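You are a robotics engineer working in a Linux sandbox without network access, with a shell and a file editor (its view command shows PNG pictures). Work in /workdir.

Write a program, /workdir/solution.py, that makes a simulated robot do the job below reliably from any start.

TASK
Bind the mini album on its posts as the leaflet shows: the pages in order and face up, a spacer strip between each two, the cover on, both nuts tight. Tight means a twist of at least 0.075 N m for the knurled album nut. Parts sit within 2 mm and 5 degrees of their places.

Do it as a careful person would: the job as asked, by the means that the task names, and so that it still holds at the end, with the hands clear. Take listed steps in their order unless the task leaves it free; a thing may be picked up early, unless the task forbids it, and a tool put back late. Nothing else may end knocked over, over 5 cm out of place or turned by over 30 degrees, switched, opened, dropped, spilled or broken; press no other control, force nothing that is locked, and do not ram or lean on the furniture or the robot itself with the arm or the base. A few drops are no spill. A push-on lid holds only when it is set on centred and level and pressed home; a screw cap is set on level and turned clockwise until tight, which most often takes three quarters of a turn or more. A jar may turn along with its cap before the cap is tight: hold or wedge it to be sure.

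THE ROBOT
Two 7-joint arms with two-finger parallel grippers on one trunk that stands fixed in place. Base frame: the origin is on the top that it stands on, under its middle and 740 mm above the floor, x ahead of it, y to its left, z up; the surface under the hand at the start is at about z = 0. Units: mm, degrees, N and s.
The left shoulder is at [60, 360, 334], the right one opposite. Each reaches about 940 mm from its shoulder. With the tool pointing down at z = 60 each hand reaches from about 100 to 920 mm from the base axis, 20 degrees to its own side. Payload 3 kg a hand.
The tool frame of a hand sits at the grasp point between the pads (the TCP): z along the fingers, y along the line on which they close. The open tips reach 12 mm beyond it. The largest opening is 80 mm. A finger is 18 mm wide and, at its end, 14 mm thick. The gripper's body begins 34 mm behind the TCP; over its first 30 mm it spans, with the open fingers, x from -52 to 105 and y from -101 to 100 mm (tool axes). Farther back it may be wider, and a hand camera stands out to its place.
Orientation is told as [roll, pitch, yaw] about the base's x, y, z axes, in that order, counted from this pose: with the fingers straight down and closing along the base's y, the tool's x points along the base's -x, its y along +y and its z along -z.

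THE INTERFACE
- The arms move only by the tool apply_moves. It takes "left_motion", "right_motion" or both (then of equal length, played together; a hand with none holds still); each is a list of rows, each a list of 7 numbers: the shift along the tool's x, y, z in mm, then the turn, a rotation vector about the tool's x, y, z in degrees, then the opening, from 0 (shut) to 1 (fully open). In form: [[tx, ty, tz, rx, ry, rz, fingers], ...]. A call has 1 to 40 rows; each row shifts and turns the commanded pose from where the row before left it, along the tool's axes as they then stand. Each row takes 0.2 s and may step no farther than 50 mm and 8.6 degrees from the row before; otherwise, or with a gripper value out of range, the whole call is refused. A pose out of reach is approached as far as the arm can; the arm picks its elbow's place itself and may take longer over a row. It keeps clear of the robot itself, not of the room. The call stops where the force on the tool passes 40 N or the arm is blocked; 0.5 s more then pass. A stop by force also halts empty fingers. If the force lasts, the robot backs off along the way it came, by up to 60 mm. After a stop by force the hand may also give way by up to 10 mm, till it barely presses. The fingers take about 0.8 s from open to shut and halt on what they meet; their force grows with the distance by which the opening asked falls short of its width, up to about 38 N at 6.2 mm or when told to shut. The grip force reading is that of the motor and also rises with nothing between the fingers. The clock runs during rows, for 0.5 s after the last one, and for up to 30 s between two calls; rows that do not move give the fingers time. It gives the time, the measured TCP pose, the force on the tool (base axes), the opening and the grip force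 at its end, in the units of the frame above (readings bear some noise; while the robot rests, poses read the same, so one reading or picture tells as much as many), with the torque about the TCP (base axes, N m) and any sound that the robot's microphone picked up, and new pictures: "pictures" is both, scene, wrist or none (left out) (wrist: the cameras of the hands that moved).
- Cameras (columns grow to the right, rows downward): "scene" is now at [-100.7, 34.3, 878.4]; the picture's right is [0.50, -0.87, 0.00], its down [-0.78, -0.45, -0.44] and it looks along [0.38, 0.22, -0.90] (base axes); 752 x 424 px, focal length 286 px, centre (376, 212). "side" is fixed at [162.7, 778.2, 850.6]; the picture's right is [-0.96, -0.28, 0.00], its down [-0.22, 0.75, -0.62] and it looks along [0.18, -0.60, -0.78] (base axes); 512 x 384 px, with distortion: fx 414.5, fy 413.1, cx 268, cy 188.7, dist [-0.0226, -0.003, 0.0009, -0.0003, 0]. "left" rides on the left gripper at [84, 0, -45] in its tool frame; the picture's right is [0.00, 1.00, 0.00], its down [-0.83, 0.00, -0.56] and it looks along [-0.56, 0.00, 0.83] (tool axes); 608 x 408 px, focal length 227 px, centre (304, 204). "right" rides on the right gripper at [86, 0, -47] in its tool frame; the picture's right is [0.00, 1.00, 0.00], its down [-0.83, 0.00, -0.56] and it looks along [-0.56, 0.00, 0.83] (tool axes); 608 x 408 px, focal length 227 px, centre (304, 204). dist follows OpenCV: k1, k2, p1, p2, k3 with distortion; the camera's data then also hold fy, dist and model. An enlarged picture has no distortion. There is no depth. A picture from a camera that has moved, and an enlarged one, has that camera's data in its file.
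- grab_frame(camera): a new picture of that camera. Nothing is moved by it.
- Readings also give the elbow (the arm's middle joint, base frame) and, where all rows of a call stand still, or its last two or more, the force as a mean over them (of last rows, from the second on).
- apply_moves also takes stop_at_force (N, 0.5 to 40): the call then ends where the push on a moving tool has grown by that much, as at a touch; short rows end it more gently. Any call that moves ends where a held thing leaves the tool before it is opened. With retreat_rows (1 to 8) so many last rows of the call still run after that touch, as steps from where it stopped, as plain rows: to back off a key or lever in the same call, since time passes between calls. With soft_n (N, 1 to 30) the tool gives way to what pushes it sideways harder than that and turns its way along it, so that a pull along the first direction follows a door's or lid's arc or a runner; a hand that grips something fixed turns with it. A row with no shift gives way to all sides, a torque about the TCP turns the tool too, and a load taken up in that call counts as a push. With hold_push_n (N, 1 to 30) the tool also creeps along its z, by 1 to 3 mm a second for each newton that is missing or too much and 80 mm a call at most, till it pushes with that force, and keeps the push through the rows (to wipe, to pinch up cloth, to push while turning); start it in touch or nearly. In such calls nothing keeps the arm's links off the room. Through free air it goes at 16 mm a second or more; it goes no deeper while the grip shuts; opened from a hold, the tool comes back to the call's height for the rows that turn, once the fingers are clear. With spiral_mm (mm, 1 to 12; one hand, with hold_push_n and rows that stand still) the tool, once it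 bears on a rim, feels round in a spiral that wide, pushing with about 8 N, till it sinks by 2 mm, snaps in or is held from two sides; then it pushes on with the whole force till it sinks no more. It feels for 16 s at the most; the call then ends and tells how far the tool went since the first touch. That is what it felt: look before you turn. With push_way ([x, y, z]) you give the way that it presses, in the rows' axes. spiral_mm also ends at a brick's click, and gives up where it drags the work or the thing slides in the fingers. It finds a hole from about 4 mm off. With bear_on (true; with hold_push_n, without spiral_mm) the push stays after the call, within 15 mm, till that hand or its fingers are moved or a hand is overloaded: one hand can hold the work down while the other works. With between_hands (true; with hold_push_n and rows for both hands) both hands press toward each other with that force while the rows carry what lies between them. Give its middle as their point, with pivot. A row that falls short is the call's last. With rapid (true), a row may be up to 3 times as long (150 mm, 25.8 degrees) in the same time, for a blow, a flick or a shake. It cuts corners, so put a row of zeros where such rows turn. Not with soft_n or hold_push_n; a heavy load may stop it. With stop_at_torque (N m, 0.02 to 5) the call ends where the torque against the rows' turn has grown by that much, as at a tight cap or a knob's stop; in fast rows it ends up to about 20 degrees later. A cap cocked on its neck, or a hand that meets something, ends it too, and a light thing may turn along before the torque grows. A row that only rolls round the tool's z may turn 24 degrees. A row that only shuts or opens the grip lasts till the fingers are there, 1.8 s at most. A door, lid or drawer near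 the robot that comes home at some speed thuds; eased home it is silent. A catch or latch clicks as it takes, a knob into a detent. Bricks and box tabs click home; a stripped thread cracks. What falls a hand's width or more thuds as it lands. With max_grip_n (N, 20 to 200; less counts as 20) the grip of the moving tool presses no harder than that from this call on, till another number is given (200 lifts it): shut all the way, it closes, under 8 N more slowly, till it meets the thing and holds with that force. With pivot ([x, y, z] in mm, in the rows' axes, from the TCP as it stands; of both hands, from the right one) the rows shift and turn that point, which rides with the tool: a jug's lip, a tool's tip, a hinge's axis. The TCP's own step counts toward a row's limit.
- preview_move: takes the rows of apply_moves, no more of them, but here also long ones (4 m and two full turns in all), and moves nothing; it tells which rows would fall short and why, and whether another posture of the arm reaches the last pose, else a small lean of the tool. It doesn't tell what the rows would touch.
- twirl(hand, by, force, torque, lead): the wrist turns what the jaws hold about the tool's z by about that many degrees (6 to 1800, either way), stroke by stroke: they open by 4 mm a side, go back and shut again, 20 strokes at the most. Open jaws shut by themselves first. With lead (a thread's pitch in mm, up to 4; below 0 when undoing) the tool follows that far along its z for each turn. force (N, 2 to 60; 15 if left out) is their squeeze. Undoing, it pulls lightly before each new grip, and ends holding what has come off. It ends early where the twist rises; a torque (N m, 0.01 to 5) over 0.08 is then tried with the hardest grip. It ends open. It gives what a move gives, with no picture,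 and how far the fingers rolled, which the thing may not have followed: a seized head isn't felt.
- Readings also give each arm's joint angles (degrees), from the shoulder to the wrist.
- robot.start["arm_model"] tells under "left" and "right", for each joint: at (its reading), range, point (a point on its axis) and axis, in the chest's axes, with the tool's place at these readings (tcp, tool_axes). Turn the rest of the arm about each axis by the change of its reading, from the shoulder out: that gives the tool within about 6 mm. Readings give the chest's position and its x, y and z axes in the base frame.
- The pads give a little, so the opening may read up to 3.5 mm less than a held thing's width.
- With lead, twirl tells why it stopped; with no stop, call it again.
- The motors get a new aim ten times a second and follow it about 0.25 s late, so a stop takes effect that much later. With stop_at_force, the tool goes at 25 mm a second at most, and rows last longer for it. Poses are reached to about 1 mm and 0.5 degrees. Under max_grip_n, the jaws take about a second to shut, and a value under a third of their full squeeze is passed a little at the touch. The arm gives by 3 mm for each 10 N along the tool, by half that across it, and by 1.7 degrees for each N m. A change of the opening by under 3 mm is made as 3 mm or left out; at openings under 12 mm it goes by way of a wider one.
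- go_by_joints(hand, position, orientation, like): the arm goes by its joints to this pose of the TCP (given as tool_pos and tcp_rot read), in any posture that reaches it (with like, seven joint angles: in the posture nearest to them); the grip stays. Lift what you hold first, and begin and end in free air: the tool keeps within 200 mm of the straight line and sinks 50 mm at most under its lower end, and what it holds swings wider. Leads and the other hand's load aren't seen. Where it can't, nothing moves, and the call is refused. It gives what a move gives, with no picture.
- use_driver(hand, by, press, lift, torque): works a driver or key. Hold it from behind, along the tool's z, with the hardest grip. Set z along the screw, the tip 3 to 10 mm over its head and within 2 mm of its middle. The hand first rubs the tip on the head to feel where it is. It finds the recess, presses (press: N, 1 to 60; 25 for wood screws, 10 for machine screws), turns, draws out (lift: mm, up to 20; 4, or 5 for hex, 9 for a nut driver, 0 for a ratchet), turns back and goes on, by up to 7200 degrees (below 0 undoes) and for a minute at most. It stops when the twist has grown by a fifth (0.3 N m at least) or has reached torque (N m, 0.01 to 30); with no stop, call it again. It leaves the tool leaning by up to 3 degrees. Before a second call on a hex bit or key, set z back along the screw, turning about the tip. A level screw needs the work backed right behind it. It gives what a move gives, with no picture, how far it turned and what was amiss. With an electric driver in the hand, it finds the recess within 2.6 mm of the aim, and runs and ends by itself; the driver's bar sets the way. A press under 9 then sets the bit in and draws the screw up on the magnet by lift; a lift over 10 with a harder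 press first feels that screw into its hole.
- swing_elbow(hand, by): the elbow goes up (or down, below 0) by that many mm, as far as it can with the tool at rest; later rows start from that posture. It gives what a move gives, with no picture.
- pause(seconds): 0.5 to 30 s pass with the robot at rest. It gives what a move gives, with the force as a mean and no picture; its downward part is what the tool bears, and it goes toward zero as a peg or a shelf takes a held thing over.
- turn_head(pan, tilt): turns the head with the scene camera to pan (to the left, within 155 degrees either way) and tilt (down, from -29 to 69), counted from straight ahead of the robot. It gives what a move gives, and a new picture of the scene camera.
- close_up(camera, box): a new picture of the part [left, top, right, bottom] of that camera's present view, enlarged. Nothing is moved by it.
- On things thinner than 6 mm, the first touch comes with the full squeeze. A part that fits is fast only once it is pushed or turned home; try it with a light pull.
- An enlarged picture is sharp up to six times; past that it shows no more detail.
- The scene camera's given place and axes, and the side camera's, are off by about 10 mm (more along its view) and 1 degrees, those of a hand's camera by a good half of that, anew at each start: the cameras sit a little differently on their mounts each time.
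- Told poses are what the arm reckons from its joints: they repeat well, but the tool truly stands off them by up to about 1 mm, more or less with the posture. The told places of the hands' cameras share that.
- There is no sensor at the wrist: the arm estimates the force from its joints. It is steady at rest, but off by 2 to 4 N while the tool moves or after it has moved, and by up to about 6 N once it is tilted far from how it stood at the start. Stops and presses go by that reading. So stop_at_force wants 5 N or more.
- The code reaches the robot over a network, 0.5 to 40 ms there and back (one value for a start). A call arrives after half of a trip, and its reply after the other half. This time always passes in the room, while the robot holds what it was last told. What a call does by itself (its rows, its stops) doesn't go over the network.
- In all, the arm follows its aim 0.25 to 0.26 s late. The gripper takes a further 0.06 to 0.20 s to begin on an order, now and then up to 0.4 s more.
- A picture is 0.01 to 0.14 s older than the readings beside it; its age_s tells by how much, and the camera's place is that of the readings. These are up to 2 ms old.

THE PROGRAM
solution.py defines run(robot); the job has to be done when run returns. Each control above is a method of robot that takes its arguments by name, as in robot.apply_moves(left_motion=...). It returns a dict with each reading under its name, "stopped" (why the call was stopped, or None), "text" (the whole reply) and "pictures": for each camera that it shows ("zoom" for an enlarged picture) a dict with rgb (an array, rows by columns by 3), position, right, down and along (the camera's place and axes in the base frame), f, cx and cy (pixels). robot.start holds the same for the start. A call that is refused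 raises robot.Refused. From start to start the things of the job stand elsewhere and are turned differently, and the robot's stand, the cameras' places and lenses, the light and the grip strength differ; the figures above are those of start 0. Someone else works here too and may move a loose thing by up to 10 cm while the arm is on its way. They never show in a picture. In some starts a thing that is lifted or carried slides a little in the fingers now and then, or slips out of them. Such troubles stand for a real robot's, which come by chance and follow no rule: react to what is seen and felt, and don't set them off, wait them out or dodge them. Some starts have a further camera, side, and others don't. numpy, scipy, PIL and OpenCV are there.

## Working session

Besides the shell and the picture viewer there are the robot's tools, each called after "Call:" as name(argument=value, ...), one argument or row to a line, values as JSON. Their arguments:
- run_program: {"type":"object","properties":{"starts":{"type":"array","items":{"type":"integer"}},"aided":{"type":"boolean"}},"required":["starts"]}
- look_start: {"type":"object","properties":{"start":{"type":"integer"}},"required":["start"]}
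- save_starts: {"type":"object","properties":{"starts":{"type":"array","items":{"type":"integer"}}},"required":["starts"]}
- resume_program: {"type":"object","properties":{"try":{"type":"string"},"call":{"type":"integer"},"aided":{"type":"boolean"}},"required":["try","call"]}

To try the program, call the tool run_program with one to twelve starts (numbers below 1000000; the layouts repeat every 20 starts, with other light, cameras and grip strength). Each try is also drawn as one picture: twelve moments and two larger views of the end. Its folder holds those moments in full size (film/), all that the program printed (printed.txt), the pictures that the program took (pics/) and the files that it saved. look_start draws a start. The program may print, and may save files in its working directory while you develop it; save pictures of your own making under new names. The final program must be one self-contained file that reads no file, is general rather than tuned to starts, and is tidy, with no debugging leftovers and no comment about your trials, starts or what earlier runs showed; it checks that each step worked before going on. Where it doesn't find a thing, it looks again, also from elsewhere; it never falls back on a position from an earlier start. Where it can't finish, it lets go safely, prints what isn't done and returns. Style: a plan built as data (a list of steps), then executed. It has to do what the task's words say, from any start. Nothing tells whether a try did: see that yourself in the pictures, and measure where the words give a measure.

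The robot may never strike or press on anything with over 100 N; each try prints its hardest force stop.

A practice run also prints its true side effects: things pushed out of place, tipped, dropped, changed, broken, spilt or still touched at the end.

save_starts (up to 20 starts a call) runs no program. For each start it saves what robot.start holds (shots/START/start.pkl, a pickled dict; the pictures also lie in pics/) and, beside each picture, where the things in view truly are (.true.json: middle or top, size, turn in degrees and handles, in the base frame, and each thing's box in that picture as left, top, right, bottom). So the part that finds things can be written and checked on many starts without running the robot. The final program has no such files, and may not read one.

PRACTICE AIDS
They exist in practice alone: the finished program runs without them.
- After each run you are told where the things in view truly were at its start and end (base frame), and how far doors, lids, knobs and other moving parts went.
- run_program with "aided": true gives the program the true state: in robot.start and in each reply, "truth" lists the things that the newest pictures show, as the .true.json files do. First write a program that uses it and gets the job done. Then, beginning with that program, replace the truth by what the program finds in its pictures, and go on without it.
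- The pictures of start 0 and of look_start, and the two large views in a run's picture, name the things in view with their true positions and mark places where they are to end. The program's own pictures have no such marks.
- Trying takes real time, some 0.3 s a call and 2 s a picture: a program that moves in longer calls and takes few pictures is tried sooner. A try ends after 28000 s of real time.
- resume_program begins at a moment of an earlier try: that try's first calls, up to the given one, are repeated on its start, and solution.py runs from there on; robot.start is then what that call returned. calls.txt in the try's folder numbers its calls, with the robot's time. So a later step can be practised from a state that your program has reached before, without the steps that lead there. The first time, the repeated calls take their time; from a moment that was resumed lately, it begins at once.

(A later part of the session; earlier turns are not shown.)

```bash
cd /workdir && cat src/p3_job.py
```

```text
# --------------------------------------------------------------------------------- job

Load = namedtuple("Load", "name pose")
Pick = namedtuple("Pick", "key arm grip rest")
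LOOK_RISE, PULL, LEAST_WIDTH = 62.0, 44.0, 10.0
NUT_GRIP, NUT_FOOT, NUT_CLEARANCE = 4.0, (0, 0, -NUT_HEIGHT), 2 * NUT_RADIUS + 12
# Degrees and N m. Weaker fingers slip before the first twist is reached; the last is still tight.
TWIRLS = [(360, 0.15), (720, 0.15), (720, 0.15), (720, 0.15), (360, 0.15),
          (360, 0.125), (360, 0.125), (360, 0.105), (720, 0.105), (360, 0.105)]
CALIBRATION_VIEWS = [
    ((0, 0, 70), (0, 0, 90)), ((0, 35, 60), (0, 30, 90)), ((-55, 10, 60), (0, 0, 90)),
    ((50, 10, 60), (0, 0, 90)), ((0, -15, 80), (0, -20, 90)), ((0, -30, 150), (0, 0, 90)),
    ((0, 0, 70), (0, 0, 175)), ((5, 0, 70), (0, 0, 0)), ((0, 0, 70), (0, 0, -90)),
]


class Grip(namedtuple("Grip", "offset height lean yaw on_trinket", defaults=[False])):
    """Where a hand takes a part, in the part's frame: by its edges, or by the trinket on a page."""

    @property
    def pose(self):
        return tool_frame((self.on_trinket * (TRINKET_X + PAGE.hole_x), self.offset, self.height),
                          (0, self.lean, self.yaw))

    @property
    def spot(self):
        """What grips have in common whose fingers come down in the same places."""
        return self.offset, self.yaw % 180, self.on_trinket

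    def width(self, name):
        return 2 * TRINKET_RADIUS if self.on_trinket else size_of(name)[0]

    def opening(self, name):
        return self.width(name) + (24 if self.on_trinket else 14)

    def holds(self, name, width):
        return LEAST_WIDTH < width < 45 if self.on_trinket else abs(width - self.width(name) + 1) < 3.5


def extent(name):
    """The corners of the box around a part, in its own frame."""
    plate = KINDS[name].plate
    if plate is None:
        return corners((-NUT_RADIUS, NUT_RADIUS), (-NUT_RADIUS, NUT_RADIUS), (-NUT_HEIGHT, 0))
    return corners((-plate.half_width, plate.half_width), (-HALF_LENGTH, HALF_LENGTH), (-plate.thickness, 0))


def size_of(name):
    return np.ptp(extent(name), axis=0)


def between_pads(name, pose):
    """A part's pose in the tool's axes, centred and squared as the shutting pads leave it."""
    across = pose[:3, 0] if name != "nut" else np.cross(pose[:3, 2], np.cross((0, 1, 0), pose[:3, 2]))
    turn = np.eye(4)
    turn[:3, :3] = Rotation.from_rotvec(np.cross(across, (0, np.sign(across[1]), 0))).as_matrix()
    pose = turn @ pose
    return frame((0, -pose[1, 3], 0)) @ pose


def body_meets(hand, points):
    """Whether the gripper's body comes down on any of the points."""
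    local = within(hand, points[..., None, :])
    low, high = (extreme(HAND.reshape(2, -1, 3), 1) + (0, 0, 1) for extreme in (np.min, np.max))
    return np.any(np.all(local < high, -1) & np.all(local[..., :2] > low[:, :2], -1))


def fingers_meet(hand, opening, points):
    """How far short of that pose the fingers come down on one of the points."""
    local = within(hand, points)
    return np.max(TIP - local[:, 2], where=in_finger(local, opening, 1) & (np.abs(local[:, 0]) < 11), initial=0)


def sight_blocked(hand, spot, points):
    """Whether the hand camera's line of sight to a spot passes under any of the points."""
    gaps = points[:, None] - np.linspace(spot, placed(hand, CAMERA), 20)
    return np.any((np.linalg.norm(gaps[..., :2], axis=-1) < 5) & (gaps[..., 2] > 0))


class Job:
    def __init__(self, robot):
        self.robot = robot
        self.left, self.right = Arm(robot, "left"), Arm(robot, "right")
        self.overview = None
        self.board = None
        self.album = None
        self.order = None
        self.stack = []
        self.nuts_on = []
        self.known = {name: [] for name in KINDS}
        self.rests = {}
        self.blocked_picks, self.bad_spots, self.vain_pulls = set(), set(), 0

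    # ---- getting about

    @property
    def floor(self):
        return self.board.height if self.board else 0.0

    def album_top(self):
        """Points all over the top of the album: on the stack, its trinket, and the posts or their nuts."""
        if self.album is None:
            return np.zeros((0, 3))
        stack = grid(np.linspace(-1, 1, 10) * PAGE.half_width - PAGE.hole_x,
                     np.linspace(-1, 1, 20) * HALF_LENGTH, self.stack_height).reshape(-1, 3)
        stack[:, 2] += TRINKET_HEIGHT * np.all(np.abs(stack[:, :2] - (TRINKET_X, 0)) < TRINKET_RADIUS, 1)
        caps = [circle((0, side * HOLE_Y, self.stack_height + NUT_HEIGHT + 2), NUT_RADIUS, 12) if side in self.nuts_on
                else circle((0, side * HOLE_Y, POST_HEIGHT - 2), POST_RADIUS, 4) for side in (-1, 1)]
        return placed(self.album, np.vstack([stack, np.vstack(caps)[:, :3]]))

    def clear(self, arm, way, load=None, over_album=True):
        """Whether the hand keeps off the leaflet, the board and the album, and a load from over the album."""
        if self.board is None:
            return True
        album = self.album_top()
        for start, end in zip(way, way[1:]):
            step = step_between(start, end)
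            for share in np.linspace(0, 1, 7)[1:]:
                pose = nudged(start, np.r_[0, 0, 0, step[3:] * share])
                pose[:3, 3] += share * (end[:3, 3] - start[:3, 3])
                hand = placed(pose, HAND)
                leaflet = self.board.high[0] + 12 + 0.55 * hand[:, 2]
                if np.any(hand[:, 0] > leaflet) or hand[:, 2].min() < self.floor + 16 or body_meets(pose, album):
                    return False
                if load and not over_album and self.over_album(load.name, pose @ load.pose):
                    return False
        return True

    def over_album(self, name, pose, margin=8):
        low, high = extent(name)[[0, -1]]
        local = within(self.album, placed(pose, grid(np.linspace(low[0], high[0], 4), np.linspace(low[1], high[1], 6))))
        return np.any((np.abs(local[..., 0] + PAGE.hole_x) < PAGE.half_width + margin)
                      & (np.abs(local[..., 1]) < HALF_LENGTH + margin))

    def route(self, arm, goal, before=(), after=(), load=None):
        """A way to the goal that the arm can go: up, across and down. None if there is none."""
        start = before[-1] if before else arm.pose
        height = self.floor + (66 if load else 80)
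        up, over = at_least(start, height), at_least(goal, height)
        if not self.clear(arm, [over, goal, *after]):
            return None
        lane = self.board.middle[0] + 65 if self.board else 400
        ys = up[1, 3], over[1, 3]
        hubs = [[], [np.clip(360 * arm.outward, min(ys), max(ys))], ys]
        turn = wrapped(heading(over) - heading(up))
        turns = [turn] + [turn - np.copysign(360, turn)] * int(abs(turn) > 25)
        ways = [[up, *sweep([up, *(frame((lane, y, max(up[2, 3], over[2, 3]))) for y in hub), over], by), goal]
                for by in turns for hub in hubs]
        ways = [way for way in ways if self.clear(arm, way)]
        if load:
            ways.sort(key=lambda way: not self.clear(arm, way, load, over_album=False))
        for way in ways:
            fine, possible = arm.preview([*before, *way, *after])
            if fine or not possible:
                return way if fine else None
        return None

    def travel(self, arm, goal):
        """Goes to the goal with an empty hand, if it can. Tells whether it got there."""
        self.make_room(arm)
        way = self.route(arm, goal)
        return way is not None and not arm.follow(way)

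    def make_room(self, arm):
        """Parks the other arm, and sees to it that this one starts from a good posture."""
        self.park(self.right if arm is self.left else self.left)
        if arm is self.left and arm.twisted:
            self.park(arm)
        elif arm is self.right and (arm.twisted or arm.parked):
            self.get_ready(arm)

    def get_ready(self, arm):
        """Brings the hand to where the upper arm stands upright, and untwists the arm there."""
        ready = tool_frame((410, -110 * arm.outward, 280), (0, 0, -45 * arm.outward))
        if not arm.parked:
            way = self.route(arm, ready)
            if way is None or arm.follow(way):
                self.lift_clear(arm)
            if arm.twisted:
                arm.raise_elbow()
        if arm.parked or arm.twisted:
            arm.go_by_joints(ready)

    def lift_clear(self, arm):
        """Lifts the hand high enough to go by its joints, aslant and turning where it can't rise straight."""
        arm.follow([at_least(arm.pose, self.floor + 170)], 15, stop_at_force=10)
        for ahead, turn in product((0, 50, 100), (0, -40, 40)):
            if arm.pose[2, 3] > self.floor + 150:
                return
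            goal = tool_frame((arm.pose[0, 3] + ahead, arm.pose[1, 3], self.floor + 170),
                              (0, 0, heading(arm.pose) + turn))
            if self.clear(arm, [arm.pose, goal]) and arm.preview([goal])[0]:
                arm.follow([goal], 15, stop_at_force=10)
        if arm.pose[2, 3] < self.floor + 105:
            raise Unfinished(f"the {arm.side} hand can't rise from the board")

    def park(self, arm):
        if arm.parked:
            return
        if arm.twisted or arm.pose[2, 3] < 330:
            self.get_ready(arm)
        goal = tool_frame((330, 620 * arm.outward, 300), (0, 0, 45 * arm.outward))
        if not arm.go_by_joints(goal):
            way = self.route(arm, goal)
            if way is None or arm.follow(way):
                raise Unfinished(f"the {arm.side} arm finds no way out of the work area")
        arm.parked = True

    # ---- preparing

    def withdraw_hands(self):
        for arm in (self.left, self.right):
            high = at_least(arm.pose, 350)
            arm.follow([frame((-30, 0, 0)) @ high, frame((min(0, 420 - high[0, 3]), 0, 0)) @ high])
        self.park(self.left)

    def survey(self):
        for y in (120, -50, 280):
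            if self.travel(self.right, tool_frame((380, y, 300), (0, 25, 0))):
                self.overview = self.right.look()
                board = Board(self.overview)
                if board.found:
                    self.board = board
                    self.remember(self.overview, KINDS)
                    debug(f"  board {board.low} {board.high}")  #D
                    if any(self.known[name] for name in PAGE_COLOURS):
                        return
        raise Unfinished("the craft board with the parts was not found")

    def read_leaflet(self):
        x, y = self.board.middle
        for back, aside, height, pitch in ((30, 0, 280, -45), (0, -70, 270, -45), (50, 60, 250, -50), (0, 0, 330, -38)):
            if self.travel(self.right, tool_frame((x + back, min(y + aside, 230), height), (0, pitch, 0))):
                self.order = leaflet_order(self.right.look(), self.board)
                if self.order:
                    print("The leaflet's order:", ", ".join(self.order))
                    return
        raise Unfinished("the leaflet could not be read")

    def calibrate(self, side):
        """Finds how a hand camera sits, by looking at one page from several sides."""
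        arm = getattr(self, side)
        handy = np.array([370, 330 if arm is self.left else -20])
        pages = sorted((name for name in PAGE_COLOURS if self.known[name]),
                       key=lambda name: np.linalg.norm(self.known[name][0][:2, 3] - handy))
        self.make_room(arm)
        for name in (pages[:1] + pages)[:4]:
            views, poses = [], []
            page = self.where(name)
            spot = frame(page[:3, 3])
            for offset, rpy in CALIBRATION_VIEWS:
                if self.travel(arm, spot @ tool_frame(offset, rpy)):
                    view = arm.look(placed(page, extent(name)), margin=12)
                    pose = self.sight(view, name, page, (spot[2, 3] - self.floor,))
                    if pose is not None:
                        views.append(view)
                        poses.append(pose)
            self.known[name] = poses[-1:]
            if len(views) >= 4:
                mount, miss, doubt = solve_mount(views, poses)
                if miss < 1.2 and doubt < 1:
                    arm.mount = mount
                    if arm is self.right:
                        self.overview.mount = mount
                        self.board = Board(self.overview)
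                        self.remember(self.overview, KINDS)
                    return
        raise Unfinished(f"the {side} hand's camera could not be calibrated")

    def find_album(self):
        """The back has the cover's paper; its posts tell it from the cover."""
        for _ in range(2):
            for back in sorted(self.known["cover"], key=lambda pose: hole_contrast(self.overview, COVER, pose)):
                back = turned_toward(levelled(back), np.eye(4))
                views = self.album_views(back @ frame((COVER.hole_x, 0, 0)))
                if len(views) < 2:
                    continue
                starts = [raised(back, rise) for rise in (0, -5, 5, -10, -15)]
                back = levelled(best_fit(views, [plate_outline(COVER, holes=False)], starts,
                                         (8, 8, 8, 0.5, 0.5, 4), (6, 4, 2, 1, 0.6)).pose)
                starts = [back @ frame(rpy=(0, 0, yaw)) @ frame((COVER.hole_x, y, 0))
                          for y in (0, -4, 4, -8, 8) for yaw in (0, 180)]
                posts = best_fit(views, [posts_outline(0)], starts, (3, 4, 0.01, 0.01, 0.01, 3), (3, 2, 1, 0.6), 0.8)
                debug(f"  back {show(back)} posts {show(posts.pose)} s {posts.support:.2f}")  #D
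                debug_draw("album", views, [(posts_outline(0), posts.pose), (plate_outline(COVER, False), back)])  #D
                if posts.support > 0.6:
                    self.album = posts.pose
                    self.board.height = back[2, 3] - BACK_THICKNESS
                    self.forget("cover", back)
                    self.note_rests()
                    return
            self.known["cover"] = []
            self.where("cover")
        raise Unfinished("the album back with its posts was not found")

    def note_rests(self):
        """Where the parts lie at first, others can be laid down later."""
        risers = [frame((*pose[:2, 3], self.floor + RISER_HEIGHT), (0, 0, heading(turned_toward(pose, self.album))))
                  for name in PAGE_COLOURS + ["cover"] for pose in self.known[name]]
        self.rests = {name: risers for name in KINDS}
        self.rests["nut"] = [frame((*pose[:2, 3], self.floor)) for pose in self.known["nut"] + risers]

    # ---- keeping track of the loose parts

    def heights(self, name):
        """Where a stray part's top may be, above the board: on it, half way up the album, or on the stack."""
        top = BACK_THICKNESS + self.stack_height + size_of(name)[2]
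        return 6, 20, max(top, 34)

    def may_lie(self, name, pose):
< truncated lines 313-823 >
....caught_by_posts(name)):
                raise
            self.forget(name, self.seat(name), 40)
        self.check_seated(name)

    def thread(self, name):
        arm, thickness = self.right, size_of(name)[2]
        seat = self.seat(name)
        if name == "spacer" and abs(wrapped(heading(seat @ np.linalg.inv(arm.load.pose)) - 90)) > 90:
            seat = seat @ frame(rpy=(0, 0, 180))
        travel = POST_HEIGHT - self.stack_height
        holes = corners([KINDS[name].plate.hole_x], (-HOLE_Y, HOLE_Y), [-thickness])

        def hand_at(gap):
            return raised(seat, travel + gap) @ np.linalg.inv(arm.load.pose)

        aside = np.clip(within(self.album, (arm.pose @ arm.load.pose)[:3, 3])[1], -115, 115)
        beside_posts = [frame(self.album[:3, :3] @ (-15, y, 0)) @ hand_at(9) for y in (aside, 0)]
        self.carry_to(arm, hand_at(9), via=beside_posts)
        for _ in range(3):
            self.measure_load(arm)
            if tilt(hand_at(0)) > 8 or not arm.preview([hand_at(6), hand_at(3 - travel)])[0]:
                raise Mishap(f"the {name} has shifted too far in the fingers")
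            arm.settle(hand_at(7), 0.8, 0.5)
            for gap in (4, 1.5, -2, -5):
                if arm.descend(hand_at(gap)) > 2:
                    break
                debug(f"  gap {gap} off {step_between(hand_at(gap), arm.pose).round(2)}")  #D
            self.check_load(arm)
            pose = self.measure_load(arm, enough=0.55)
            ends = within(self.album, placed(pose, holes))
            debug(f"  engaged {ends.round(1).tolist()} F {arm.reply['right_force']}")  #D
            if ends[:, 2].max() < POST_HEIGHT - 3 and np.hypot(ends[:, 0], np.abs(ends[:, 1]) - HOLE_Y).max() < 2.5:
                break
            self.carry(arm, [raised(arm.pose, 14)], 6)
        else:
            raise Mishap(f"the {name}'s holes did not find the posts")
        for radius in (0.7, 1.3, None):
            gap = arm.descend(hand_at(-travel - 1.5)) - 1.5
            debug(f"  lowered gap {gap:.1f} F {arm.reply['right_force']}")  #D
            if gap < 2.5 + TRINKET_HEIGHT * (name == "spacer") or radius is None or arm.width < size_of(name)[0] - 6:
                break
            arm.wiggle(radius)
            debug(f"  wiggled {show(arm.pose)} {arm.reply['text'].split('head pan')[-1]!r}")  #D
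        self.let_go(arm)

    def top_part(self, name):
        """How far that part hangs above its seat and how it tilts, or None if it isn't on the posts."""
        plate, views = KINDS[name].plate, self.album_views(self.album)
        if not views:
            return None
        seat, spine = self.seat(name), frame((plate.hole_x, 0, 0))
        starts = [seat @ spine @ frame((0, 0, rise), (0, -droop, 0)) @ np.linalg.inv(spine)
                  for rise, droop in ((0, 0), (4, 0), (5, 6), (10, 12), (18, 15), (20, 25), (26, 15), (12, 0), (30, 0))]
        starts += [turned_toward(pose, seat) for pose in self.known[name]]
        outline = plate_outline(plate, holes=False)
        pose, share = best_fit(views, [outline], starts, (1, 1, 3, 3, 3, 1), (3, 2, 1, 0.6), 0.8)
        x, y, hang = within(seat @ spine, (pose @ spine)[:3, 3])
        debug(f"  top {name} s {share:.2f} off {np.round([x, y, hang], 2)} tilt {tilt(pose):.1f}" + truth_of(name, pose))  #D
        debug_draw("top_" + name, views, [(outline, pose), (posts_outline(self.stack_height + plate.thickness), self.album)])  #D
        if share < 0.63 or np.hypot(x, y) > 3.5 or not -2 < hang < POST_HEIGHT - self.stack_height + 1:
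            return None
        grey = board_grey(self.overview, self.board)
        if (share < 0.8 or hang < -1) and not any(has_colour(view, grey, name, pose) for view in views):
            return None
        if hang < 3:
            self.measure_posts(views, self.stack_height + plate.thickness + max(0, hang), self.album)
        return hang, tilt(pose)

    def caught_by_posts(self, name):
        """Whether a fallen part has got onto the posts. It is pressed down if it hangs on them."""
        for _ in range(4):
            top = self.top_part(name)
            if top is None or top[0] < 3:
                return top is not None
            self.press_spine()
        return False

    def check_seated(self, name):
        """Makes sure that the part lies on the stack, pressing it down if it hangs.

        What little gap is left after that, the nuts will close.
        """
        for leeway in (1.8, 1.8, 3.0, 3.0):
            top = self.top_part(name)
            if top and top[0] < leeway and top[1] < 2 * leeway:
                return
            self.press_spine()
        raise Unfinished(f"the {name} does not lie flat on the stack")

    def press_spine(self):
        """Presses the shut fingertips down between the posts.

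        A part that rests on their tips has slid toward its drooping edge, so it is drawn the other way.
        """
        arm = self.right
        arm.opening = 0
        for y in (0, -15):
            if self.travel(arm, turned_toward(self.album @ frame((6, 0, 0)), np.eye(4))
                           @ tool_frame((0, y, POST_HEIGHT + TIP + 12), (0, 0, 90))):
                if arm.lower(POST_HEIGHT + 12 - self.stack_height, 9) > POST_HEIGHT - self.stack_height - 4:
                    debug(f"  pressed {show(arm.pose)}")  #D
                    arm.follow([frame(6 * self.album[:3, 0]) @ arm.pose], 0.5, hold_push_n=6)
                debug(f"  pressed {show(arm.pose)}")  #D
                arm.follow([at_least(arm.pose, self.floor + 80)], 15)
                return

    # ---- the nuts

    def nut_at(self, side, height):
        """The pose of a nut on a post, with its underside at that height above the back."""
        return frame(placed(self.album, (0, side * HOLE_Y, height + NUT_HEIGHT)))

    def hand_on_nut(self, side, height, yaw):
        return self.nut_at(side, height) @ tool_frame((0, 0, NUT_GRIP), (0, 0, yaw))

    def screw_on(self, side):
        self.persist(lambda: self.try_to_screw_on(side))
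        self.nuts_on.append(side)

    def try_to_screw_on(self, side):
        """A nut that has fallen onto the post is not lifted again, as the album might come along."""
        on_tip = self.nut_at(side, POST_HEIGHT - 2)
        if near(self.where("nut"), on_tip, 10):
            self.forget("nut", on_tip)
            yaw = self.reach_for_nut(side, POST_HEIGHT - 2)
        else:
            yaw = self.set_nut_on(side)
        self.turn_tight(side, yaw, POST_HEIGHT - 1)

    def retighten(self, side):
        """Tightening one nut can ease the other."""
        if QUICK: return  #D
        self.turn_tight(side, self.reach_for_nut(side, self.stack_height), self.stack_height)

    def reach_for_nut(self, side, height):
        """Brings the open fingers down around a nut on its post. Gives the hand's heading."""
        arm = self.right
        arm.opening = NUT_CLEARANCE
        self.make_room(arm)
        yaw = self.twirling_yaw(side)
        if not self.travel(arm, self.hand_on_nut(side, height + 15, yaw)):
            raise Unfinished("the way to the nut was blocked")
        arm.descend(self.hand_on_nut(side, height, yaw))
        arm.settle(self.hand_on_nut(side, height, yaw), 0.5, 0.5)
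        return yaw

    def twirling_yaw(self, side):
        """A heading of the hand over a post that leaves the wrist room for its strokes."""
        for yaw in (90, 135, 160):
            strokes = [self.hand_on_nut(side, self.stack_height, yaw + by) for by in (0, -50, 0, 30)]
            above = self.hand_on_nut(side, POST_HEIGHT + 8, yaw)
            if self.route(self.right, above, after=strokes, load=self.right.load):
                return yaw
        return 135

    def set_nut_on(self, side):
        """Sets a nut level over the tip of a post, anew if it stands on it. Gives the hand's heading."""
        arm = self.right
        self.fetch("nut", lambda load: [self.hand_on_nut(side, POST_HEIGHT, yaw) for yaw in (90, 135)])
        yaw = self.twirling_yaw(side)
        self.carry_to(arm, self.hand_on_nut(side, POST_HEIGHT + 8, yaw), pace=10)

        def hand_at(gap):
            nut = self.nut_at(side, POST_HEIGHT + gap)
            hand = self.hand_on_nut(side, POST_HEIGHT + gap, yaw)
            return frame(placed(nut, NUT_FOOT) - placed(hand @ arm.load.pose, NUT_FOOT)) @ hand

        for gaps in ((7, 4), (1.5,)):
            self.measure_load(arm)
            x, y, z = arm.load.pose[:3, 3]
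            if tilt(arm.load.pose) > 3.5 or np.hypot(x, y) > 1.5 or z > NUT_GRIP + 4:
                raise Mishap("the nut has shifted in the fingers")
            for gap in gaps:
                self.carry(arm, [hand_at(gap)], 5)
        for _ in range(4):
            arm.settle(hand_at(1.5))
            arm.descend(hand_at(-3.5), 6)
            debug(f"  nut down {show(arm.pose @ arm.load.pose)} post {self.nut_at(side, POST_HEIGHT)[:3, 3].round(1)}")  #D
            self.check_load(arm)
            if within(self.album, placed(arm.pose @ arm.load.pose, NUT_FOOT))[2] < POST_HEIGHT - 1.3:
                return yaw
        raise Mishap("the nut does not slip over its post")

    def twirl(self, by, twist):
        """Turns the nut under the right hand. Tells whether the twist rose, and how far the fingers rolled.

        Where the arm is cramped, the strokes are short, and some headings leave no room for them at all.
        """
        arm, way, rolled = self.right, np.sign(by), 0
        headings = [heading(arm.pose) + change for change in (-15, 12, -30, 25)]
        for _ in range(8):
            stopped = arm.note(self.robot.twirl(hand=arm.side, by=float(by - way * rolled), force=15, torque=twist,
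                                                lead=float(way * THREAD_PITCH))) or ""
            arm.opening, arm.load = arm.width, None
            debug(f"  twirl {show(arm.pose)} w {arm.width} {arm.reply['text'].split('head pan')[-1]!r} T {arm.reply['right_ft_torque']}")  #D
            rolled += abs(arm.reply["fingers rolled"])
            if "no room" in stopped:
                arm.jaws(NUT_CLEARANCE)
                if not headings:
                    break
                turned = tool_frame(arm.pose[:3, 3], (0, 0, headings.pop(0)))
                arm.follow([turned])
                arm.settle(turned, 0.5, 1)
            elif stopped or rolled > abs(by) - 90 or arm.width < 2 * NUT_RADIUS + 1:
                break
        return "rose" in stopped, rolled

    def nut_height(self, side, expected):
        """How high the nut's underside stands above the back, or None if it isn't on its post."""
        arm = self.right
        for rise in (0, 20):
            if rise:
                arm.rise(rise)
            view = arm.look(placed(self.nut_at(side, expected), extent("nut")))
            view.finger_margin = 1.0
            starts = [self.nut_at(side, expected + off) for off in (0, 2, -2, 4)]
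            pose, share = best_fit([view], [nut_outline], starts, (1, 1, 3, 4, 4, 1), (2.5, 1.5, 1, 0.6, 0.4), 0.75)
            x, y, z = within(self.album, placed(pose, NUT_FOOT))
            debug(f"  nut s {share:.2f} {x:.1f} {y:.1f} {z:.1f} tilt {tilt(pose):.1f} expected {expected:.1f} stack {self.stack_height}" + truth_of("nut", pose))  #D
            debug_draw("nut", [view], [(nut_outline, pose)])  #D
            if share > 0.5 and np.hypot(x, y - side * HOLE_Y) < 3:
                return z
        return None

    def turn_tight(self, side, yaw, height):
        """Runs the nut down its post till it bears on the cover and a further twirl can't turn it."""
        arm, jams = self.right, 0
        for by, twist in TWIRLS:
            rose, rolled = self.twirl(by, twist)
            height = self.nut_height(side, max(self.stack_height, height - THREAD_PITCH * rolled / 360))
            if height is None:
                self.look_for_fallen(arm, "nut", self.nut_at(side, self.stack_height))
                raise Mishap("the nut did not take the thread")
            if QUICK: rose, rolled, height = True, 0, self.stack_height  #D
            stalled, down = rose and rolled < 45, height < self.stack_height + 3
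            if stalled and down:
                arm.rise(30)
                return
            arm.settle(self.hand_on_nut(side, height, yaw), 0.5, 0.5)
            jams = jams + 1 if stalled else 0
            if jams == 2:
                break
        if down:
            arm.rise(30)
            raise Unfinished("the nut does not come tight")
        self.take_nut_off()
        raise Mishap("the nut does not run down its post")

    def take_nut_off(self):
        arm = self.right
        for _ in range(6):
            self.twirl(-720, 0.15)
            if arm.width < 2 * NUT_RADIUS + 1:
                arm.opening, arm.load = 0, Load("nut", np.linalg.inv(tool_frame((0, 0, NUT_GRIP), (0, 0, 0))))
                return self.carry(arm, [raised(arm.pose, 12)], 5)
        arm.rise(30)
        raise Unfinished("the nut is jammed on its post")

    def clear_hands(self):
        for arm in (self.left, self.right):
            self.set_aside(arm)
            self.park(arm)


Step = namedtuple("Step", "what action arguments")


def build_plan():
    plan = [
        Step("draw the hands back", Job.withdraw_hands, ()),
        Step("find the board and the parts", Job.survey, ()),
        Step("read the leaflet", Job.read_leaflet, ()),
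        Step("calibrate the right camera", Job.calibrate, ("right",)),
        Step("calibrate the left camera", Job.calibrate, ("left",)),
        Step("find the posts", Job.find_album, ()),
    ]
    for number in range(len(PAGE_COLOURS)):
        if number:
            plan.append(Step(f"put on spacer {number}", Job.bind, ("spacer",)))
        plan.append(Step(f"put on page {number + 1}", Job.bind_page, (number,)))
    return plan + [
        Step("put on the cover", Job.bind, ("cover",)),
        Step("screw the first nut tight", Job.screw_on, (-1,)),
        Step("screw the second nut tight", Job.screw_on, (1,)),
        Step("make sure the first nut is still tight", Job.retighten, (-1,)),
        Step("clear the hands", Job.clear_hands, ()),
    ]


def run(robot):
    if debug_start(robot): return  #D
    job, plan = Job(robot), build_plan()
    for number, step in enumerate(plan):
        if debug_checkpoint(job, number): continue  #D
        print(f"Step {number + 1}: {step.what}")
        debug(f"  t {job.right.reply['time']:.0f} {job.left.reply['time']:.0f}")  #D
        try:
            step.action(job, *step.arguments)
        except (Unfinished, Mishap, robot.Refused) as trouble:
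            print("Stopped:", trouble)
            print("Not done:", "; ".join(step.what for step in plan[number:]))
            try:
                job.clear_hands()
            except (Unfinished, Mishap, robot.Refused) as trouble:
                print("The hands could not be cleared:", trouble)
            return
    print("The album is bound.")
```

```bash
cd /workdir && sed -n 305,570p src/p3_job.py
```

```text
    # ---- keeping track of the loose parts

    def heights(self, name):
        """Where a stray part's top may be, above the board: on it, half way up the album, or on the stack."""
        top = BACK_THICKNESS + self.stack_height + size_of(name)[2]
        return 6, 20, max(top, 34)

    def may_lie(self, name, pose):
        """Whether a part can lie there: in front of the leaflet, and high up only on the album."""
        aloft = self.album is not None and pose[2, 3] > self.floor + 30 and not self.over_album(name, pose, 30)
        return pose[0, 3] < self.board.high[0] + 20 and not aloft

    def sightings(self, view, name, expected=None, heights=(10,)):
        """The poses of the loose parts of that kind in a picture, the surest first."""
        found = []
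        for height in heights:
            top = TopView(view, self.floor + height, self.board, expected)
            found += top.sightings(name, 8 if name in ("spacer", "nut") else 4)
        poses, bound = [], [self.nut_at(side, self.stack_height) for side in self.nuts_on if name == "nut"]
        for sighting in sorted(found, key=lambda sighting: -sighting.support):
            if self.may_lie(name, sighting.pose) and not any(same_thing(view, sighting.pose, p) for p in bound + poses):
                poses.append(sighting.pose)
        return poses if name in ("spacer", "nut", "cover") else poses[:1]

    def remember(self, view, names, heights=(10,)):
        for name in names:
            found = self.sightings(view, name, heights=heights)
            if found:
                self.known[name] = found
            debug(f"  seen {name}: " + " | ".join(show(pose) for pose in found))  #D

    def sight(self, view, name, expected, heights):
        """The pose of the part of that kind that a picture shows nearest to where it is expected."""
        found = self.sightings(view, name, expected, heights)
        return min(found, key=lambda pose: np.linalg.norm(pose[:3, 3] - expected[:3, 3]), default=None)

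    def forget(self, name, pose, radius=25):
        self.known[name] = [other for other in self.known[name] if not near(other, pose, radius)]

    def where(self, name):
        """Where a loose part of that kind was last seen. Looks for one if none is known."""
        x, y = self.board.middle
        lookouts = [(self.right, 30, -50, 300), (self.left, 50, 270, 300), (self.right, 30, -260, 300),
                    (self.right, 60, -50, 190), (self.right, 60, -250, 190), (self.left, 70, 130, 190),
                    (self.left, 70, 300, 190), (self.right, -40, -130, 230), (self.left, 0, 400, 260)]
        for arm, ahead, aside, height in lookouts:
            if self.known[name]:
                break
            if self.travel(arm, tool_frame((x + ahead, y + aside, height), (0, 25, 0))):
                self.remember(arm.look(), [name], heights=self.heights(name))
        if not self.known[name]:
            raise Unfinished(f"no loose {name} was found")
        return self.known[name][0]

    # ---- picking up and putting down

    def as_gripped(self, name, pose, grip):
        """The pose that the hand goes by. It rolls with a part only where there is room below the lower edge."""
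        plate = KINDS[name].plate
        if plate is None:
            pose = pose @ frame(rpy=(0, 0, -heading(pose)))
        if tilt(pose) < 2.5:
            return levelled(pose)
        if plate is None or grip.on_trinket:
            return pose
        roll, sag = np.degrees(np.arcsin(pose[2, 0])), plate.half_width * abs(pose[2, 0])
        room = placed(pose, (0, grip.offset, -plate.thickness))[2] - sag - self.floor
        upright = name == "spacer" or (room < 4 and abs(roll) < 20)
        return raised(pose @ frame(rpy=(0, roll, 0)), -sag) if upright else pose

    def hand_on(self, name, pose, grip):
        return self.as_gripped(name, pose, grip) @ grip.pose

    def grip_costs(self, name, pose, direct):
        """The grips for that kind of part, each with how awkward it is."""
        if name == "nut":
            return {Grip(0, NUT_GRIP, 0, yaw): abs(yaw - 90) / 90 for yaw in (90, 135, 45, 0, 180, -45, -90, -135)}
        depth, leans = (1.5, (0,)) if direct else (3.0, (0, 15, 30, -10, 42))
        offsets = (0, -9, 9, -43, 43) if name == "spacer" else (0, -15, 15, -28, 28)
        if not direct:
            offsets += (-25, 25, -54, 54) if name == "spacer" and self.over_album(name, pose) else (-50, 50)
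        costs = {Grip(offset, TIP - size_of(name)[2] - depth, lean, yaw): abs(offset) / 30
                 for lean, offset, yaw in product(leans, offsets, (90, -90))}
        if not direct and name in TRINKET_PAGES:
            reluctance = 1 if self.bad_spots else 6
            costs.update({Grip(0, TIP - 1, lean, yaw, on_trinket=True): reluctance + yaw % 180 / 90
                          for lean, yaw in product((0, 15, -15), (0, 180, 90, -90))})
        return {grip: cost + abs(grip.lean) / 12 + abs(wrapped(heading(pose) + grip.yaw - 45)) / 400
                for grip, cost in costs.items()}

    def grips(self, name, pose, direct, view):
        """The grips that may fit a part where it lies, the most promising first."""
        if len(self.bad_spots) > (1 if direct else 4) or (direct and tilt(pose) > 12):
            return []
        album, costs = self.album_top(), {}
        grey = None if view is None else board_grey(view, self.board)
        beside = size_of(name)[0] / 2 + np.linspace(3, 21, 8)
        prints = grid(np.linspace(-10, 10, 9), np.r_[-beside, beside], TIP - 2)
        for grip, cost in self.grip_costs(name, pose, direct).items():
            hand = self.hand_on(name, pose, grip)
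            short = max(fingers_meet(hand, opening, album) for opening in (grip.opening(name), grip.width(name)))
            hidden = name == "nut" and sight_blocked(raised(hand, 20), placed(pose, (0, 0, -3)), album)
            if short >= 6 or hidden or grip.spot in self.bad_spots:
                continue
            costs[grip] = cost + short
            if view is not None and not grip.on_trinket:
                points = placed(hand, prints)
                costs[grip] += 8 * np.mean(stands_out(*tones(view.colours(points), grey)) * view.shows(points))
        return sorted(costs, key=costs.get)

    def free_rests(self, name, own=None):
        """Where a part of that kind can be laid down. The part at the pose own is not in its own way."""
        taken = [pose for poses in self.known.values() for pose in poses if pose is not own]
        room = 50 if name == "nut" else 60
        return [rest for rest in self.rests[name] if not any(near(rest, pose, room) for pose in taken)]

    def choose(self, name, pose, target, verdicts, view):
        """An arm and a grip with which the part gets to its target, or else to a free rest.

        What is found out about each grip is kept in verdicts.
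        """
        rests = [raised(rest, size_of(name)[2]) for rest in self.free_rests(name, own=self.known[name][0])]
        rests = sorted((rest for rest in rests if not near(rest, pose, 10, 20)),
                       key=lambda rest: np.linalg.norm(rest[:2, 3] - (350, 0)))[:2]
        for arm, direct in ((self.right, True), (self.left, False), (self.right, False)):
            for grip in self.grips(name, pose, direct, view):
                key, load = (arm.side, direct, grip), Load(name, np.linalg.inv(grip.pose))
                if key not in verdicts:
                    yaws = (0, 180, -20, 160) if name == "spacer" else (0, -25, 25, 180)
                    goals = target(load) if direct else [rest @ frame(rpy=(0, 0, yaw)) @ grip.pose
                                                         for rest in rests for yaw in yaws]
                    goal = self.reachable_goal(arm, self.hand_on(name, pose, grip), load, goals)
                    verdicts[key] = None if goal is None else Pick(key, arm, grip, None if direct else goal @ load.pose)
                if verdicts[key]:
                    debug(f"  choice {key[:2] + tuple(map(float, grip))} {arm.reply[arm.side + '_joint angles']}")  #D
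                    return verdicts[key]
        return None

    def reachable_goal(self, arm, hand, load, goals):
        """The first of the goals to which the arm can carry what it grips at that pose."""
        above, goals = raised(hand, LOOK_RISE), [goal for goal in goals if arm.might_reach(goal)]
        if not (goals and arm.might_reach(hand) and arm.might_reach(above)):
            return None
        self.make_room(arm)
        way = self.route(arm, above, after=[hand])
        return next((goal for goal in goals if way and self.route(arm, goal, before=[*way, hand], load=load)), None)

    def fetch(self, name, target):
        """Ends with the part in the right hand, held so that it can go to its target."""
        for _ in range(4):
            pick = self.pick_up(name, target)
            if pick.rest is None:
                return
            self.put_down(pick.arm, pick.rest)
        raise Mishap("no good grip was found")

    def approach(self, name, target):
        """Brings a hand over the part. Gives the grip chosen, the part's pose and the picture of it."""
        pose, verdicts = at_least(self.where(name), self.floor + size_of(name)[2]), dict.fromkeys(self.blocked_picks)
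        pick = self.choose(name, pose, target, verdicts, None)
        for number in range(6):
            if pick is None:
                self.forget(name, pose)
                self.blocked_picks, self.bad_spots = set(), set()
                if self.over_album(name, pose, margin=25) or not self.known[name]:
                    self.pull_free(name, pose)
                raise Mishap(f"no grip fits the {name} where it lies")
            arm, before, hand = pick.arm, pick, self.hand_on(name, pose, pick.grip)
            arm.opening = FULL_OPENING
            if not self.travel(arm, raised(hand, LOOK_RISE)):
                self.blocked_picks.add(pick.key)
                raise Mishap("the way to it was blocked")
            seen, view = self.look_at(arm, name, pose)
            stayed, pose = near(seen, pose, 20, 15), seen
            if not stayed:
                verdicts, self.bad_spots = {}, set()
            elif not arm.preview([raised(self.hand_on(name, pose, pick.grip), rise) for rise in (45, 20, 0)])[0]:
                debug(f"  no way down {arm.reply[arm.side + '_joint angles']}")  #D
                verdicts[pick.key] = None
            elif number:
                return pick, pose, view
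            pick = self.choose(name, pose, target, verdicts, view)
            if pick is before and near(arm.pose, raised(hand, LOOK_RISE), 10):
                return pick, pose, view
        raise Mishap(f"no hand got over the {name}")

    def ways_out(self, name, pose):
        """Shifts that may free a part and keep it on the board: away from the album, to a rest, or lengthwise."""
        x, y, _ = within(self.album, pose[:3, 3])
        at_end = abs(y) - HALF_LENGTH > max(0, abs(x + PAGE.hole_x) - PAGE.half_width)
        away = self.album[:2, 1] * np.sign(y) if at_end else self.album[:2, 0] * np.sign(x)
        along = turned_toward(pose, self.album)[:2, 1] * np.sign(y)
        ends = [pose[:2, 3] + PULL * away] * int(self.over_album(name, pose, margin=55))
        ends += [rest[:2, 3] for rest in self.free_rests(name) if near(rest, pose, PULL)]
        ends += [pose[:2, 3] + PULL * way for way in (along, -along)]
        ends = np.clip(ends, self.board.low + 16, self.board.high - 16)
        shifts = [np.r_[shift, 0] for shift in ends - pose[:2, 3] if np.linalg.norm(shift) > 10]
        return np.roll(shifts, -self.vain_pulls, 0)

    def pull_free(self, name, pose):
        """Gets a hand over a part that no grip fits, and draws it a little way out."""
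        for shift, arm, turn in product(self.ways_out(name, pose), (self.right, self.left), (180, 0, 90, -90)):
            ahead, bearing = shift / np.linalg.norm(shift), np.degrees(np.arctan2(shift[1], shift[0]))
            hand = tool_frame(pose[:3, 3] + 3 * ahead + (0, 0, TIP), (0, 0, bearing + turn))
            above, end = raised(hand, LOOK_RISE), frame(shift) @ hand
            way = [hand, end, raised(end, self.floor + TIP + 3 - end[2, 3]), raised(end, 120)]
            if (turn % 180 and fingers_meet(hand, 0, self.album_top()) > 5) or not arm.might_reach(hand):
                continue
            self.make_room(arm)
            arm.opening = FULL_OPENING
            if self.route(arm, above, after=way) and self.travel(arm, above):
                if near(self.look_at(arm, name, pose)[0], pose, 4):
                    self.forget(name, pose)
                    self.pull(arm, name, pose, shift)
                    self.look_for_fallen(arm, name, frame(shift) @ pose)
                    self.vain_pulls += any(near(other, pose, 8) for other in self.known[name])
                return

    def pull(self, arm, name, pose, shift):
        """Presses the shut fingertips on the part below and moves them, as long as they stay on it."""
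        arm.jaws(0)
        arm.follow([raised(arm.pose, 45 - LOOK_RISE)], 15)
        for _ in range(3):
            if arm.lower(arm.pose[2, 3] - TIP - self.floor + 2, 6) < pose[2, 3] - self.floor + 12:
                break
            arm.follow([raised(arm.pose, 3), frame(4 * shift / np.linalg.norm(shift)) @ raised(arm.pose, 3)])
        debug(f"  pull {name} from {show(pose)} by {shift.round()} hand {show(arm.pose)} {arm.side}")  #D
        for _ in range(4):
            if arm.pose[2, 3] - TIP > self.floor + size_of(name)[2] / 2:
                arm.follow([frame(shift / 4) @ arm.pose], 2, hold_push_n=5)
        debug(f"  pulled hand {show(arm.pose)} F {arm.reply[arm.side + '_force']}")  #D

    def look_at(self, arm, name, pose):
        """Finds the part again from close by. Gives its pose and the picture."""
        view = arm.look(placed(pose, extent(name)), margin=12)
        seen = self.sight(view, name, pose, (pose[2, 3] - self.floor,))
        if seen is None:
            view = arm.look()
            seen = self.sight(view, name, pose, self.heights(name))
        self.forget(name, pose)
        if seen is None:
            raise Mishap(f"the {name} is not where it was")
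        seen = turned_toward(seen, pose) if name == "spacer" else seen
        debug(f"  look {name} {show(seen)}" + truth_of(name, seen))  #D
        self.forget(name, seen)
        self.known[name].insert(0, seen)
        return seen, view

    def pick_up(self, name, target):
        pick, pose, view = self.approach(name, target)
        arm, grip, thickness = pick.arm, pick.grip, size_of(name)[2]
        arm.opening = grip.opening(name)
        arm.follow([raised(self.hand_on(name, pose, grip), rise) for rise in (45, 20)], 25)
        close = arm.look(placed(pose, extent(name)))
        if name == "nut":
            above_board = pose[2, 3] - thickness - self.floor
            start = along_ray(view, pose, -above_board) if abs(above_board) < 4 else pose
            pose, share = fit([close], nut_outline, start, (3, 3, 3, 0.5, 0.5, 0.01), (2, 1, 0.6, 0.4))
        else:
            pose, _ = best_fit([view, close], outlines_of(name), [pose], (3, 3, 4, 3, 3, 3), (3, 2, 1, 0.6))
            share = max(support([close], outline, pose) for outline in outlines_of(name))
        debug(f"  close {name} {show(pose)} s {share:.2f}" + truth_of(name, pose))  #D
        debug_draw("pick_" + name, [view, close], [(outlines_of(name)[0], pose)])  #D
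        if share < 0.5:
            arm.rise(LOOK_RISE - 20)
            self.blocked_picks.add(pick.key)
```

```bash
cd /workdir && sed -n 570,832p src/p3_job.py
```

```text
            self.blocked_picks.add(pick.key)
            raise Mishap(f"the {name} has moved, or is hidden from close by")
        self.take_hold(arm, name, self.as_gripped(name, pose, grip), grip)
        self.lift(arm)
        return pick

    def lift(self, arm):
        """Lifts the load. Over the album it is levelled first: aslant on the posts, it would jam and lift them."""
        name, pose = arm.load.name, arm.pose @ arm.load.pose
        if tilt(pose) > 4 and self.over_album(name, pose):
            peak = max(extent(name), key=lambda corner: placed(pose, corner)[2])
            level = frame(placed(pose, peak) - placed(levelled(pose), peak)) @ levelled(pose)
            self.carry(arm, [level @ np.linalg.inv(arm.load.pose)], 3)
            debug(f"  levelled from {show(pose)} F {arm.reply[arm.side + '_force']}")  #D
        self.carry(arm, [raised(arm.pose, 25)], 10)

    def take_hold(self, arm, name, pose, grip):
        """Shuts the fingers on a part, if they get far enough down beside it.

        They go down to the board where it lies on that, and stay above another part or the album below it.
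        """
        hand, thickness = pose @ grip.pose, size_of(name)[2]
        arm.settle(at_least(raised(hand, 13), self.floor + TIP + 16), 0.5 if name == "nut" else 1.0, 1.0)
        gap = placed(pose, (0, grip.offset, -thickness))[2] - self.floor
        on_risers = tilt(pose) < 2.5 and abs(gap - RISER_HEIGHT) < 1.8
        if name != "nut" and gap < 2.5:
            hand = raised(hand, -1.5)
        elif name != "nut" and tilt(pose) < 8 and not on_risers:
            hand = at_least(hand, self.floor + gap + TIP + 0.4)
        hand = raised(hand, fingers_meet(raised(hand, -0.5), grip.width(name), self.album_top()))
        for _ in range(2):
            arm.descend(hand)
            tips = within(pose, placed(arm.pose, corners((-6, 6), (0,), (TIP,))))
            overlap = TRINKET_HEIGHT * grip.on_trinket - tips[:, 2].min()
            if overlap > (5 if name == "nut" else 1.5):
                arm.jaws(0)
                break
        debug(f"  grip overlap {overlap:.1f} width {arm.width} hand {show(arm.pose)}")  #D
        if not grip.holds(name, arm.width):
            arm.jaws(grip.opening(name))
            arm.rise(LOOK_RISE)
            self.bad_spots.add(grip.spot)
            raise Mishap(f"the fingers did not get hold of the {name}")
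        self.forget(name, pose)
        self.blocked_picks, self.bad_spots, self.vain_pulls = set(), set(), 0
        held = np.linalg.inv(arm.pose) @ pose
        arm.load = Load(name, held if grip.on_trinket else between_pads(name, held))

    def carry(self, arm, way, pace=25):
        stopped = arm.follow(way, pace)
        self.check_load(arm)
        if stopped:
            raise Mishap("the move ended early: " + stopped)

    def carry_to(self, arm, goal, via=(), pace=25):
        """Carries the load to the goal, by way of the given poses if the arm can."""
        for first, *after in ([*via, goal], [goal]):
            way = self.route(arm, first, after=after, load=arm.load)
            if way:
                return self.carry(arm, way + after, pace)
        raise Mishap("there is no way with this grip")

    def check_load(self, arm):
        if "left the tool" in (arm.reply["stopped"] or "") or arm.width < LEAST_WIDTH:
            self.lost(arm)

    def lost(self, arm):
        name, last = arm.load.name, arm.pose @ arm.load.pose
        debug(f"  LOST {name} at {show(last)} t {arm.reply['time']}")  #D
        arm.load = None
        arm.jaws(FULL_OPENING)
        self.look_for_fallen(arm, name, last)
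        below = [pose for pose in self.known[name][:1] if np.linalg.norm(pose[:2, 3] - last[:2, 3]) < 60]
        if name != "nut" and not any(tilt(pose) < 40 for pose in below):
            self.topple(arm, name, turned_toward(below[0], last) if below else last)
        raise Slip(name, last)

    def topple(self, arm, name, pose):
        """Draws the fingertips across the place where a fallen part may stand on its edge or lean on the posts."""
        spine = turned_toward(levelled(pose @ frame((KINDS[name].plate.hole_x, 0, 0))), self.album)
        for yaw in (90, -90):
            if self.travel(arm, tool_frame((*spine[:2, 3], self.floor + 92), (0, 0, heading(spine) + yaw))):
                self.forget(name, pose)
                self.pull(arm, name, spine, -20 * spine[:3, 0])
                return self.look_for_fallen(arm, name, pose)

    def look_for_fallen(self, arm, name, last):
        """Looks for a part below the place where the hand last had it."""
        arm.follow([at_least(arm.pose, self.floor + 90)], 25)
        arm.opening = FULL_OPENING
        for back, rpy in product((0, 50), ((0, 25, 0), (0, 10, 0), (0, 10, 90), (0, 25, -90))):
            spot = tool_frame((*last[:2, 3], self.floor + 170), rpy) @ frame((-40 + back, 0, 0))
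            if self.travel(arm, spot):
                view = arm.look()
                pose = self.sight(view, name, last, self.heights(name))
                debug_draw("lost_" + name, [view], [] if pose is None else [(outlines_of(name)[0], pose)])  #D
                debug("  fell to " + ("?" if pose is None else show(pose)) + truth_of(name, last))  #D
                if pose is not None:
                    self.forget(name, pose)
                    self.known[name].insert(0, pose)
                return

    def measure_load(self, arm, enough=0.7):
        """Finds how the part sits in the fingers."""
        name, expected = arm.load.name, arm.pose @ arm.load.pose
        points = placed(expected, extent(name))
        views = [arm.look(points)]
        if name == "nut":
            views[0].finger_margin = -0.5
        else:
            far = points[np.argsort(within(arm.pose, points)[:, 0])[:4]]
            views.append(arm.look(np.vstack([far, far + 0.35 * (expected[:3, 3] - far.mean(0))])))
        slides = sorted(product((0, -7, 7, -15, 15), (0, -2.5, 2.5), (0, -6, 6, -14, 14)),
                        key=lambda slide: np.abs(slide) @ (1, 2, 1))
        starts = [arm.pose @ frame((x, 0, TIP - 3 + z), (0, pitch, 0)) @ frame((0, 0, 3 - TIP)) @ arm.load.pose
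                  for x, z, pitch in slides]
        slack = (5, 5, 3, 8, 8, 5)
        rough = best_fit(views, outlines_of(name), starts, slack, (4, 2, 1, 0.6, 0.4))
        pose, share = max(rough, best_fit(views, outlines_of(name), [rough.pose], slack, (2.5, 1.5, 1, 0.6, 0.4)),
                          key=lambda result: result.support)
        debug(f"  held {name} s {share:.2f} change {step_between(expected, pose).round(2)} at {show(pose)}" + truth_of(name, pose))  #D
        debug_draw("held_" + name, views, [(outlines_of(name)[0], pose)])  #D
        if share < enough:
            arm.follow([arm.pose])
            self.check_load(arm)
            raise Mishap(f"the {name} can't be made out in the fingers")
        arm.load = Load(name, np.linalg.inv(arm.pose) @ pose)
        return pose

    def put_down(self, arm, place):
        """Lays the load down at that pose, or lower, unless something else lies there."""
        name = arm.load.name
        self.carry_to(arm, raised(place @ np.linalg.inv(arm.load.pose), 25))
        try:
            self.measure_load(arm)
        except Mishap:
            if arm.load is None:
                raise
        goal = raised(place @ np.linalg.inv(arm.load.pose), 12)
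        if not (arm.preview([goal, raised(goal, -12)])[0] and self.clear(arm, [arm.pose, goal, raised(goal, -12)])):
            goal = raised(arm.pose, -10)
        self.carry(arm, [goal], 10)
        leeway = 9 if name == "spacer" else 4.5
        for _ in range(3):
            lowest = placed(arm.pose @ arm.load.pose, extent(name))[:, 2].min()
            if arm.lower(lowest - self.floor + 2, 6) < RISER_HEIGHT + leeway:
                return self.leave_loose(arm)
        self.carry(arm, [raised(arm.pose, 20)], 10)
        raise Mishap("the place to lay it down is taken")

    def let_go(self, arm):
        name, arm.load = arm.load.name, None
        arm.rise(0.6)
        arm.jaws(size_of(name)[0] + 10)
        arm.follow([raised(arm.pose, 15), at_least(raised(arm.pose, 15), self.floor + 80)], 15)
        arm.opening = FULL_OPENING

    def leave_loose(self, arm):
        self.known[arm.load.name].insert(0, levelled(arm.pose @ arm.load.pose))
        self.let_go(arm)

    def set_aside(self, arm):
        """Frees a hand that still holds something."""
        if arm.load is None:
            return
        name = arm.load.name
        arm.follow([at_least(arm.pose, self.floor + 76)], 10)
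        for rest in sorted(self.free_rests(name), key=lambda rest: np.linalg.norm(rest[:3, 3] - arm.pose[:3, 3])):
            place = turned_toward(rest, arm.pose @ arm.load.pose) @ frame((0, 0, size_of(name)[2]))
            with suppress(Mishap):
                self.put_down(arm, place)
            if arm.load is None:
                return
        arm.lower(arm.pose[2, 3] - self.floor - TIP, 6)
        self.leave_loose(arm)

    def persist(self, attempt, times=24):
        for _ in range(times):
            try:
                return attempt()
            except Mishap as mishap:
                print("  Trying again:", mishap)
                for arm in (self.left, self.right):
                    self.set_aside(arm)
                if not isinstance(mishap, Slip):
                    self.find_album_again()
        raise Unfinished("it went wrong too often")

    # ---- threading the parts

    @property
    def stack_height(self):
        return sum(size_of(name)[2] for name in self.stack)

    def seat(self, name):
        plate = KINDS[name].plate
        return self.album @ frame((-plate.hole_x, 0, self.stack_height + plate.thickness))

    def album_views(self, album):
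        """Two pictures along the posts, from either side of their line."""
        arm, views = self.right, []
        arm.opening = FULL_OPENING
        album = turned_toward(album, np.eye(4))
        points = placed(album, np.vstack([corners((-46, 9), (-HALF_LENGTH, HALF_LENGTH), (self.stack_height,)),
                                          corners((0,), (-HOLE_Y, HOLE_Y), (POST_HEIGHT,))]))
        for x in (-30, 32):
            for y in (0, -20, -40):
                if self.travel(arm, album @ tool_frame((x, y, POST_HEIGHT + 38), (0, 0, 90))):
                    views.append(arm.look(points, margin=8))
                    break
        return views

    def measure_posts(self, views, height, expected):
        posts = fit(views, posts_outline(height), expected, (0.7, 0.7, 0.01, 0.01, 0.01, 0.7), (2, 1.2, 0.7, 0.5))
        debug(f"  posts {show(posts.pose)} s {posts.support:.2f}" + truth_of("back", posts.pose))  #D
        if posts.support > 0.45:
            self.album = posts.pose

    def find_album_again(self):
        """The board lies loose, so a hand that met it may have shifted it."""
        plate, views = KINDS[self.stack[-1]].plate if self.stack else COVER, self.album_views(self.album)
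        if len(views) < 2:
            return
        top = frame((-plate.hole_x, 0, self.stack_height))
        starts = [self.album @ frame((*shift, 0)) @ top
                  for shift in sorted(product((0, -5, 5, -10, 10), repeat=2), key=np.linalg.norm)]
        pose, share = best_fit(views, [plate_outline(plate, holes=False)], starts,
                               (4, 4, 0.3, 0.1, 0.1, 2), (3, 2, 1, 0.6), 0.75)
        debug(f"  again {len(views)} s {share:.2f} moved {step_between(self.album, pose @ np.linalg.inv(top)).round(1)}")  #D
        if share > 0.7:
            x, y, _ = within(self.album, placed(pose @ np.linalg.inv(top), (0, 0, 0)))
            shifted = self.album @ frame((x, y, 0), (0, 0, heading(pose) - heading(self.album)))
            self.measure_posts(views, self.stack_height, shifted)

    def bind(self, name):
        self.persist(lambda: self.try_to_bind(name))
        self.stack.append(name)

    def bind_page(self, number):
        self.bind(self.order[number])

    def try_to_bind(self, name):
        def seated_hand(load):
            seat = self.seat(name)
            seats = [seat, seat @ frame(rpy=(0, 0, 180))] if name == "spacer" else [seat]
            hands = [seat @ np.linalg.inv(load.pose) for seat in seats]
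            return [raised(hand, 2) for hand in hands if abs(wrapped(heading(hand) - 90)) < 90]

        self.fetch(name, seated_hand)
        try:
            self.thread(name)
        except Slip as slip:
            over_posts = np.linalg.norm(slip.pose[:2, 3] - self.seat(name)[:2, 3]) < 15
            if not (over_posts and self.caught_by_posts(name)):
                raise
            self.forget(name, self.seat(name), 40)
        self.check_seated(name)

    def thread(self, name):
        arm, thickness = self.right, size_of(name)[2]
        seat = self.seat(name)
        if name == "spacer" and abs(wrapped(heading(seat @ np.linalg.inv(arm.load.pose)) - 90)) > 90:
            seat = seat @ frame(rpy=(0, 0, 180))
```

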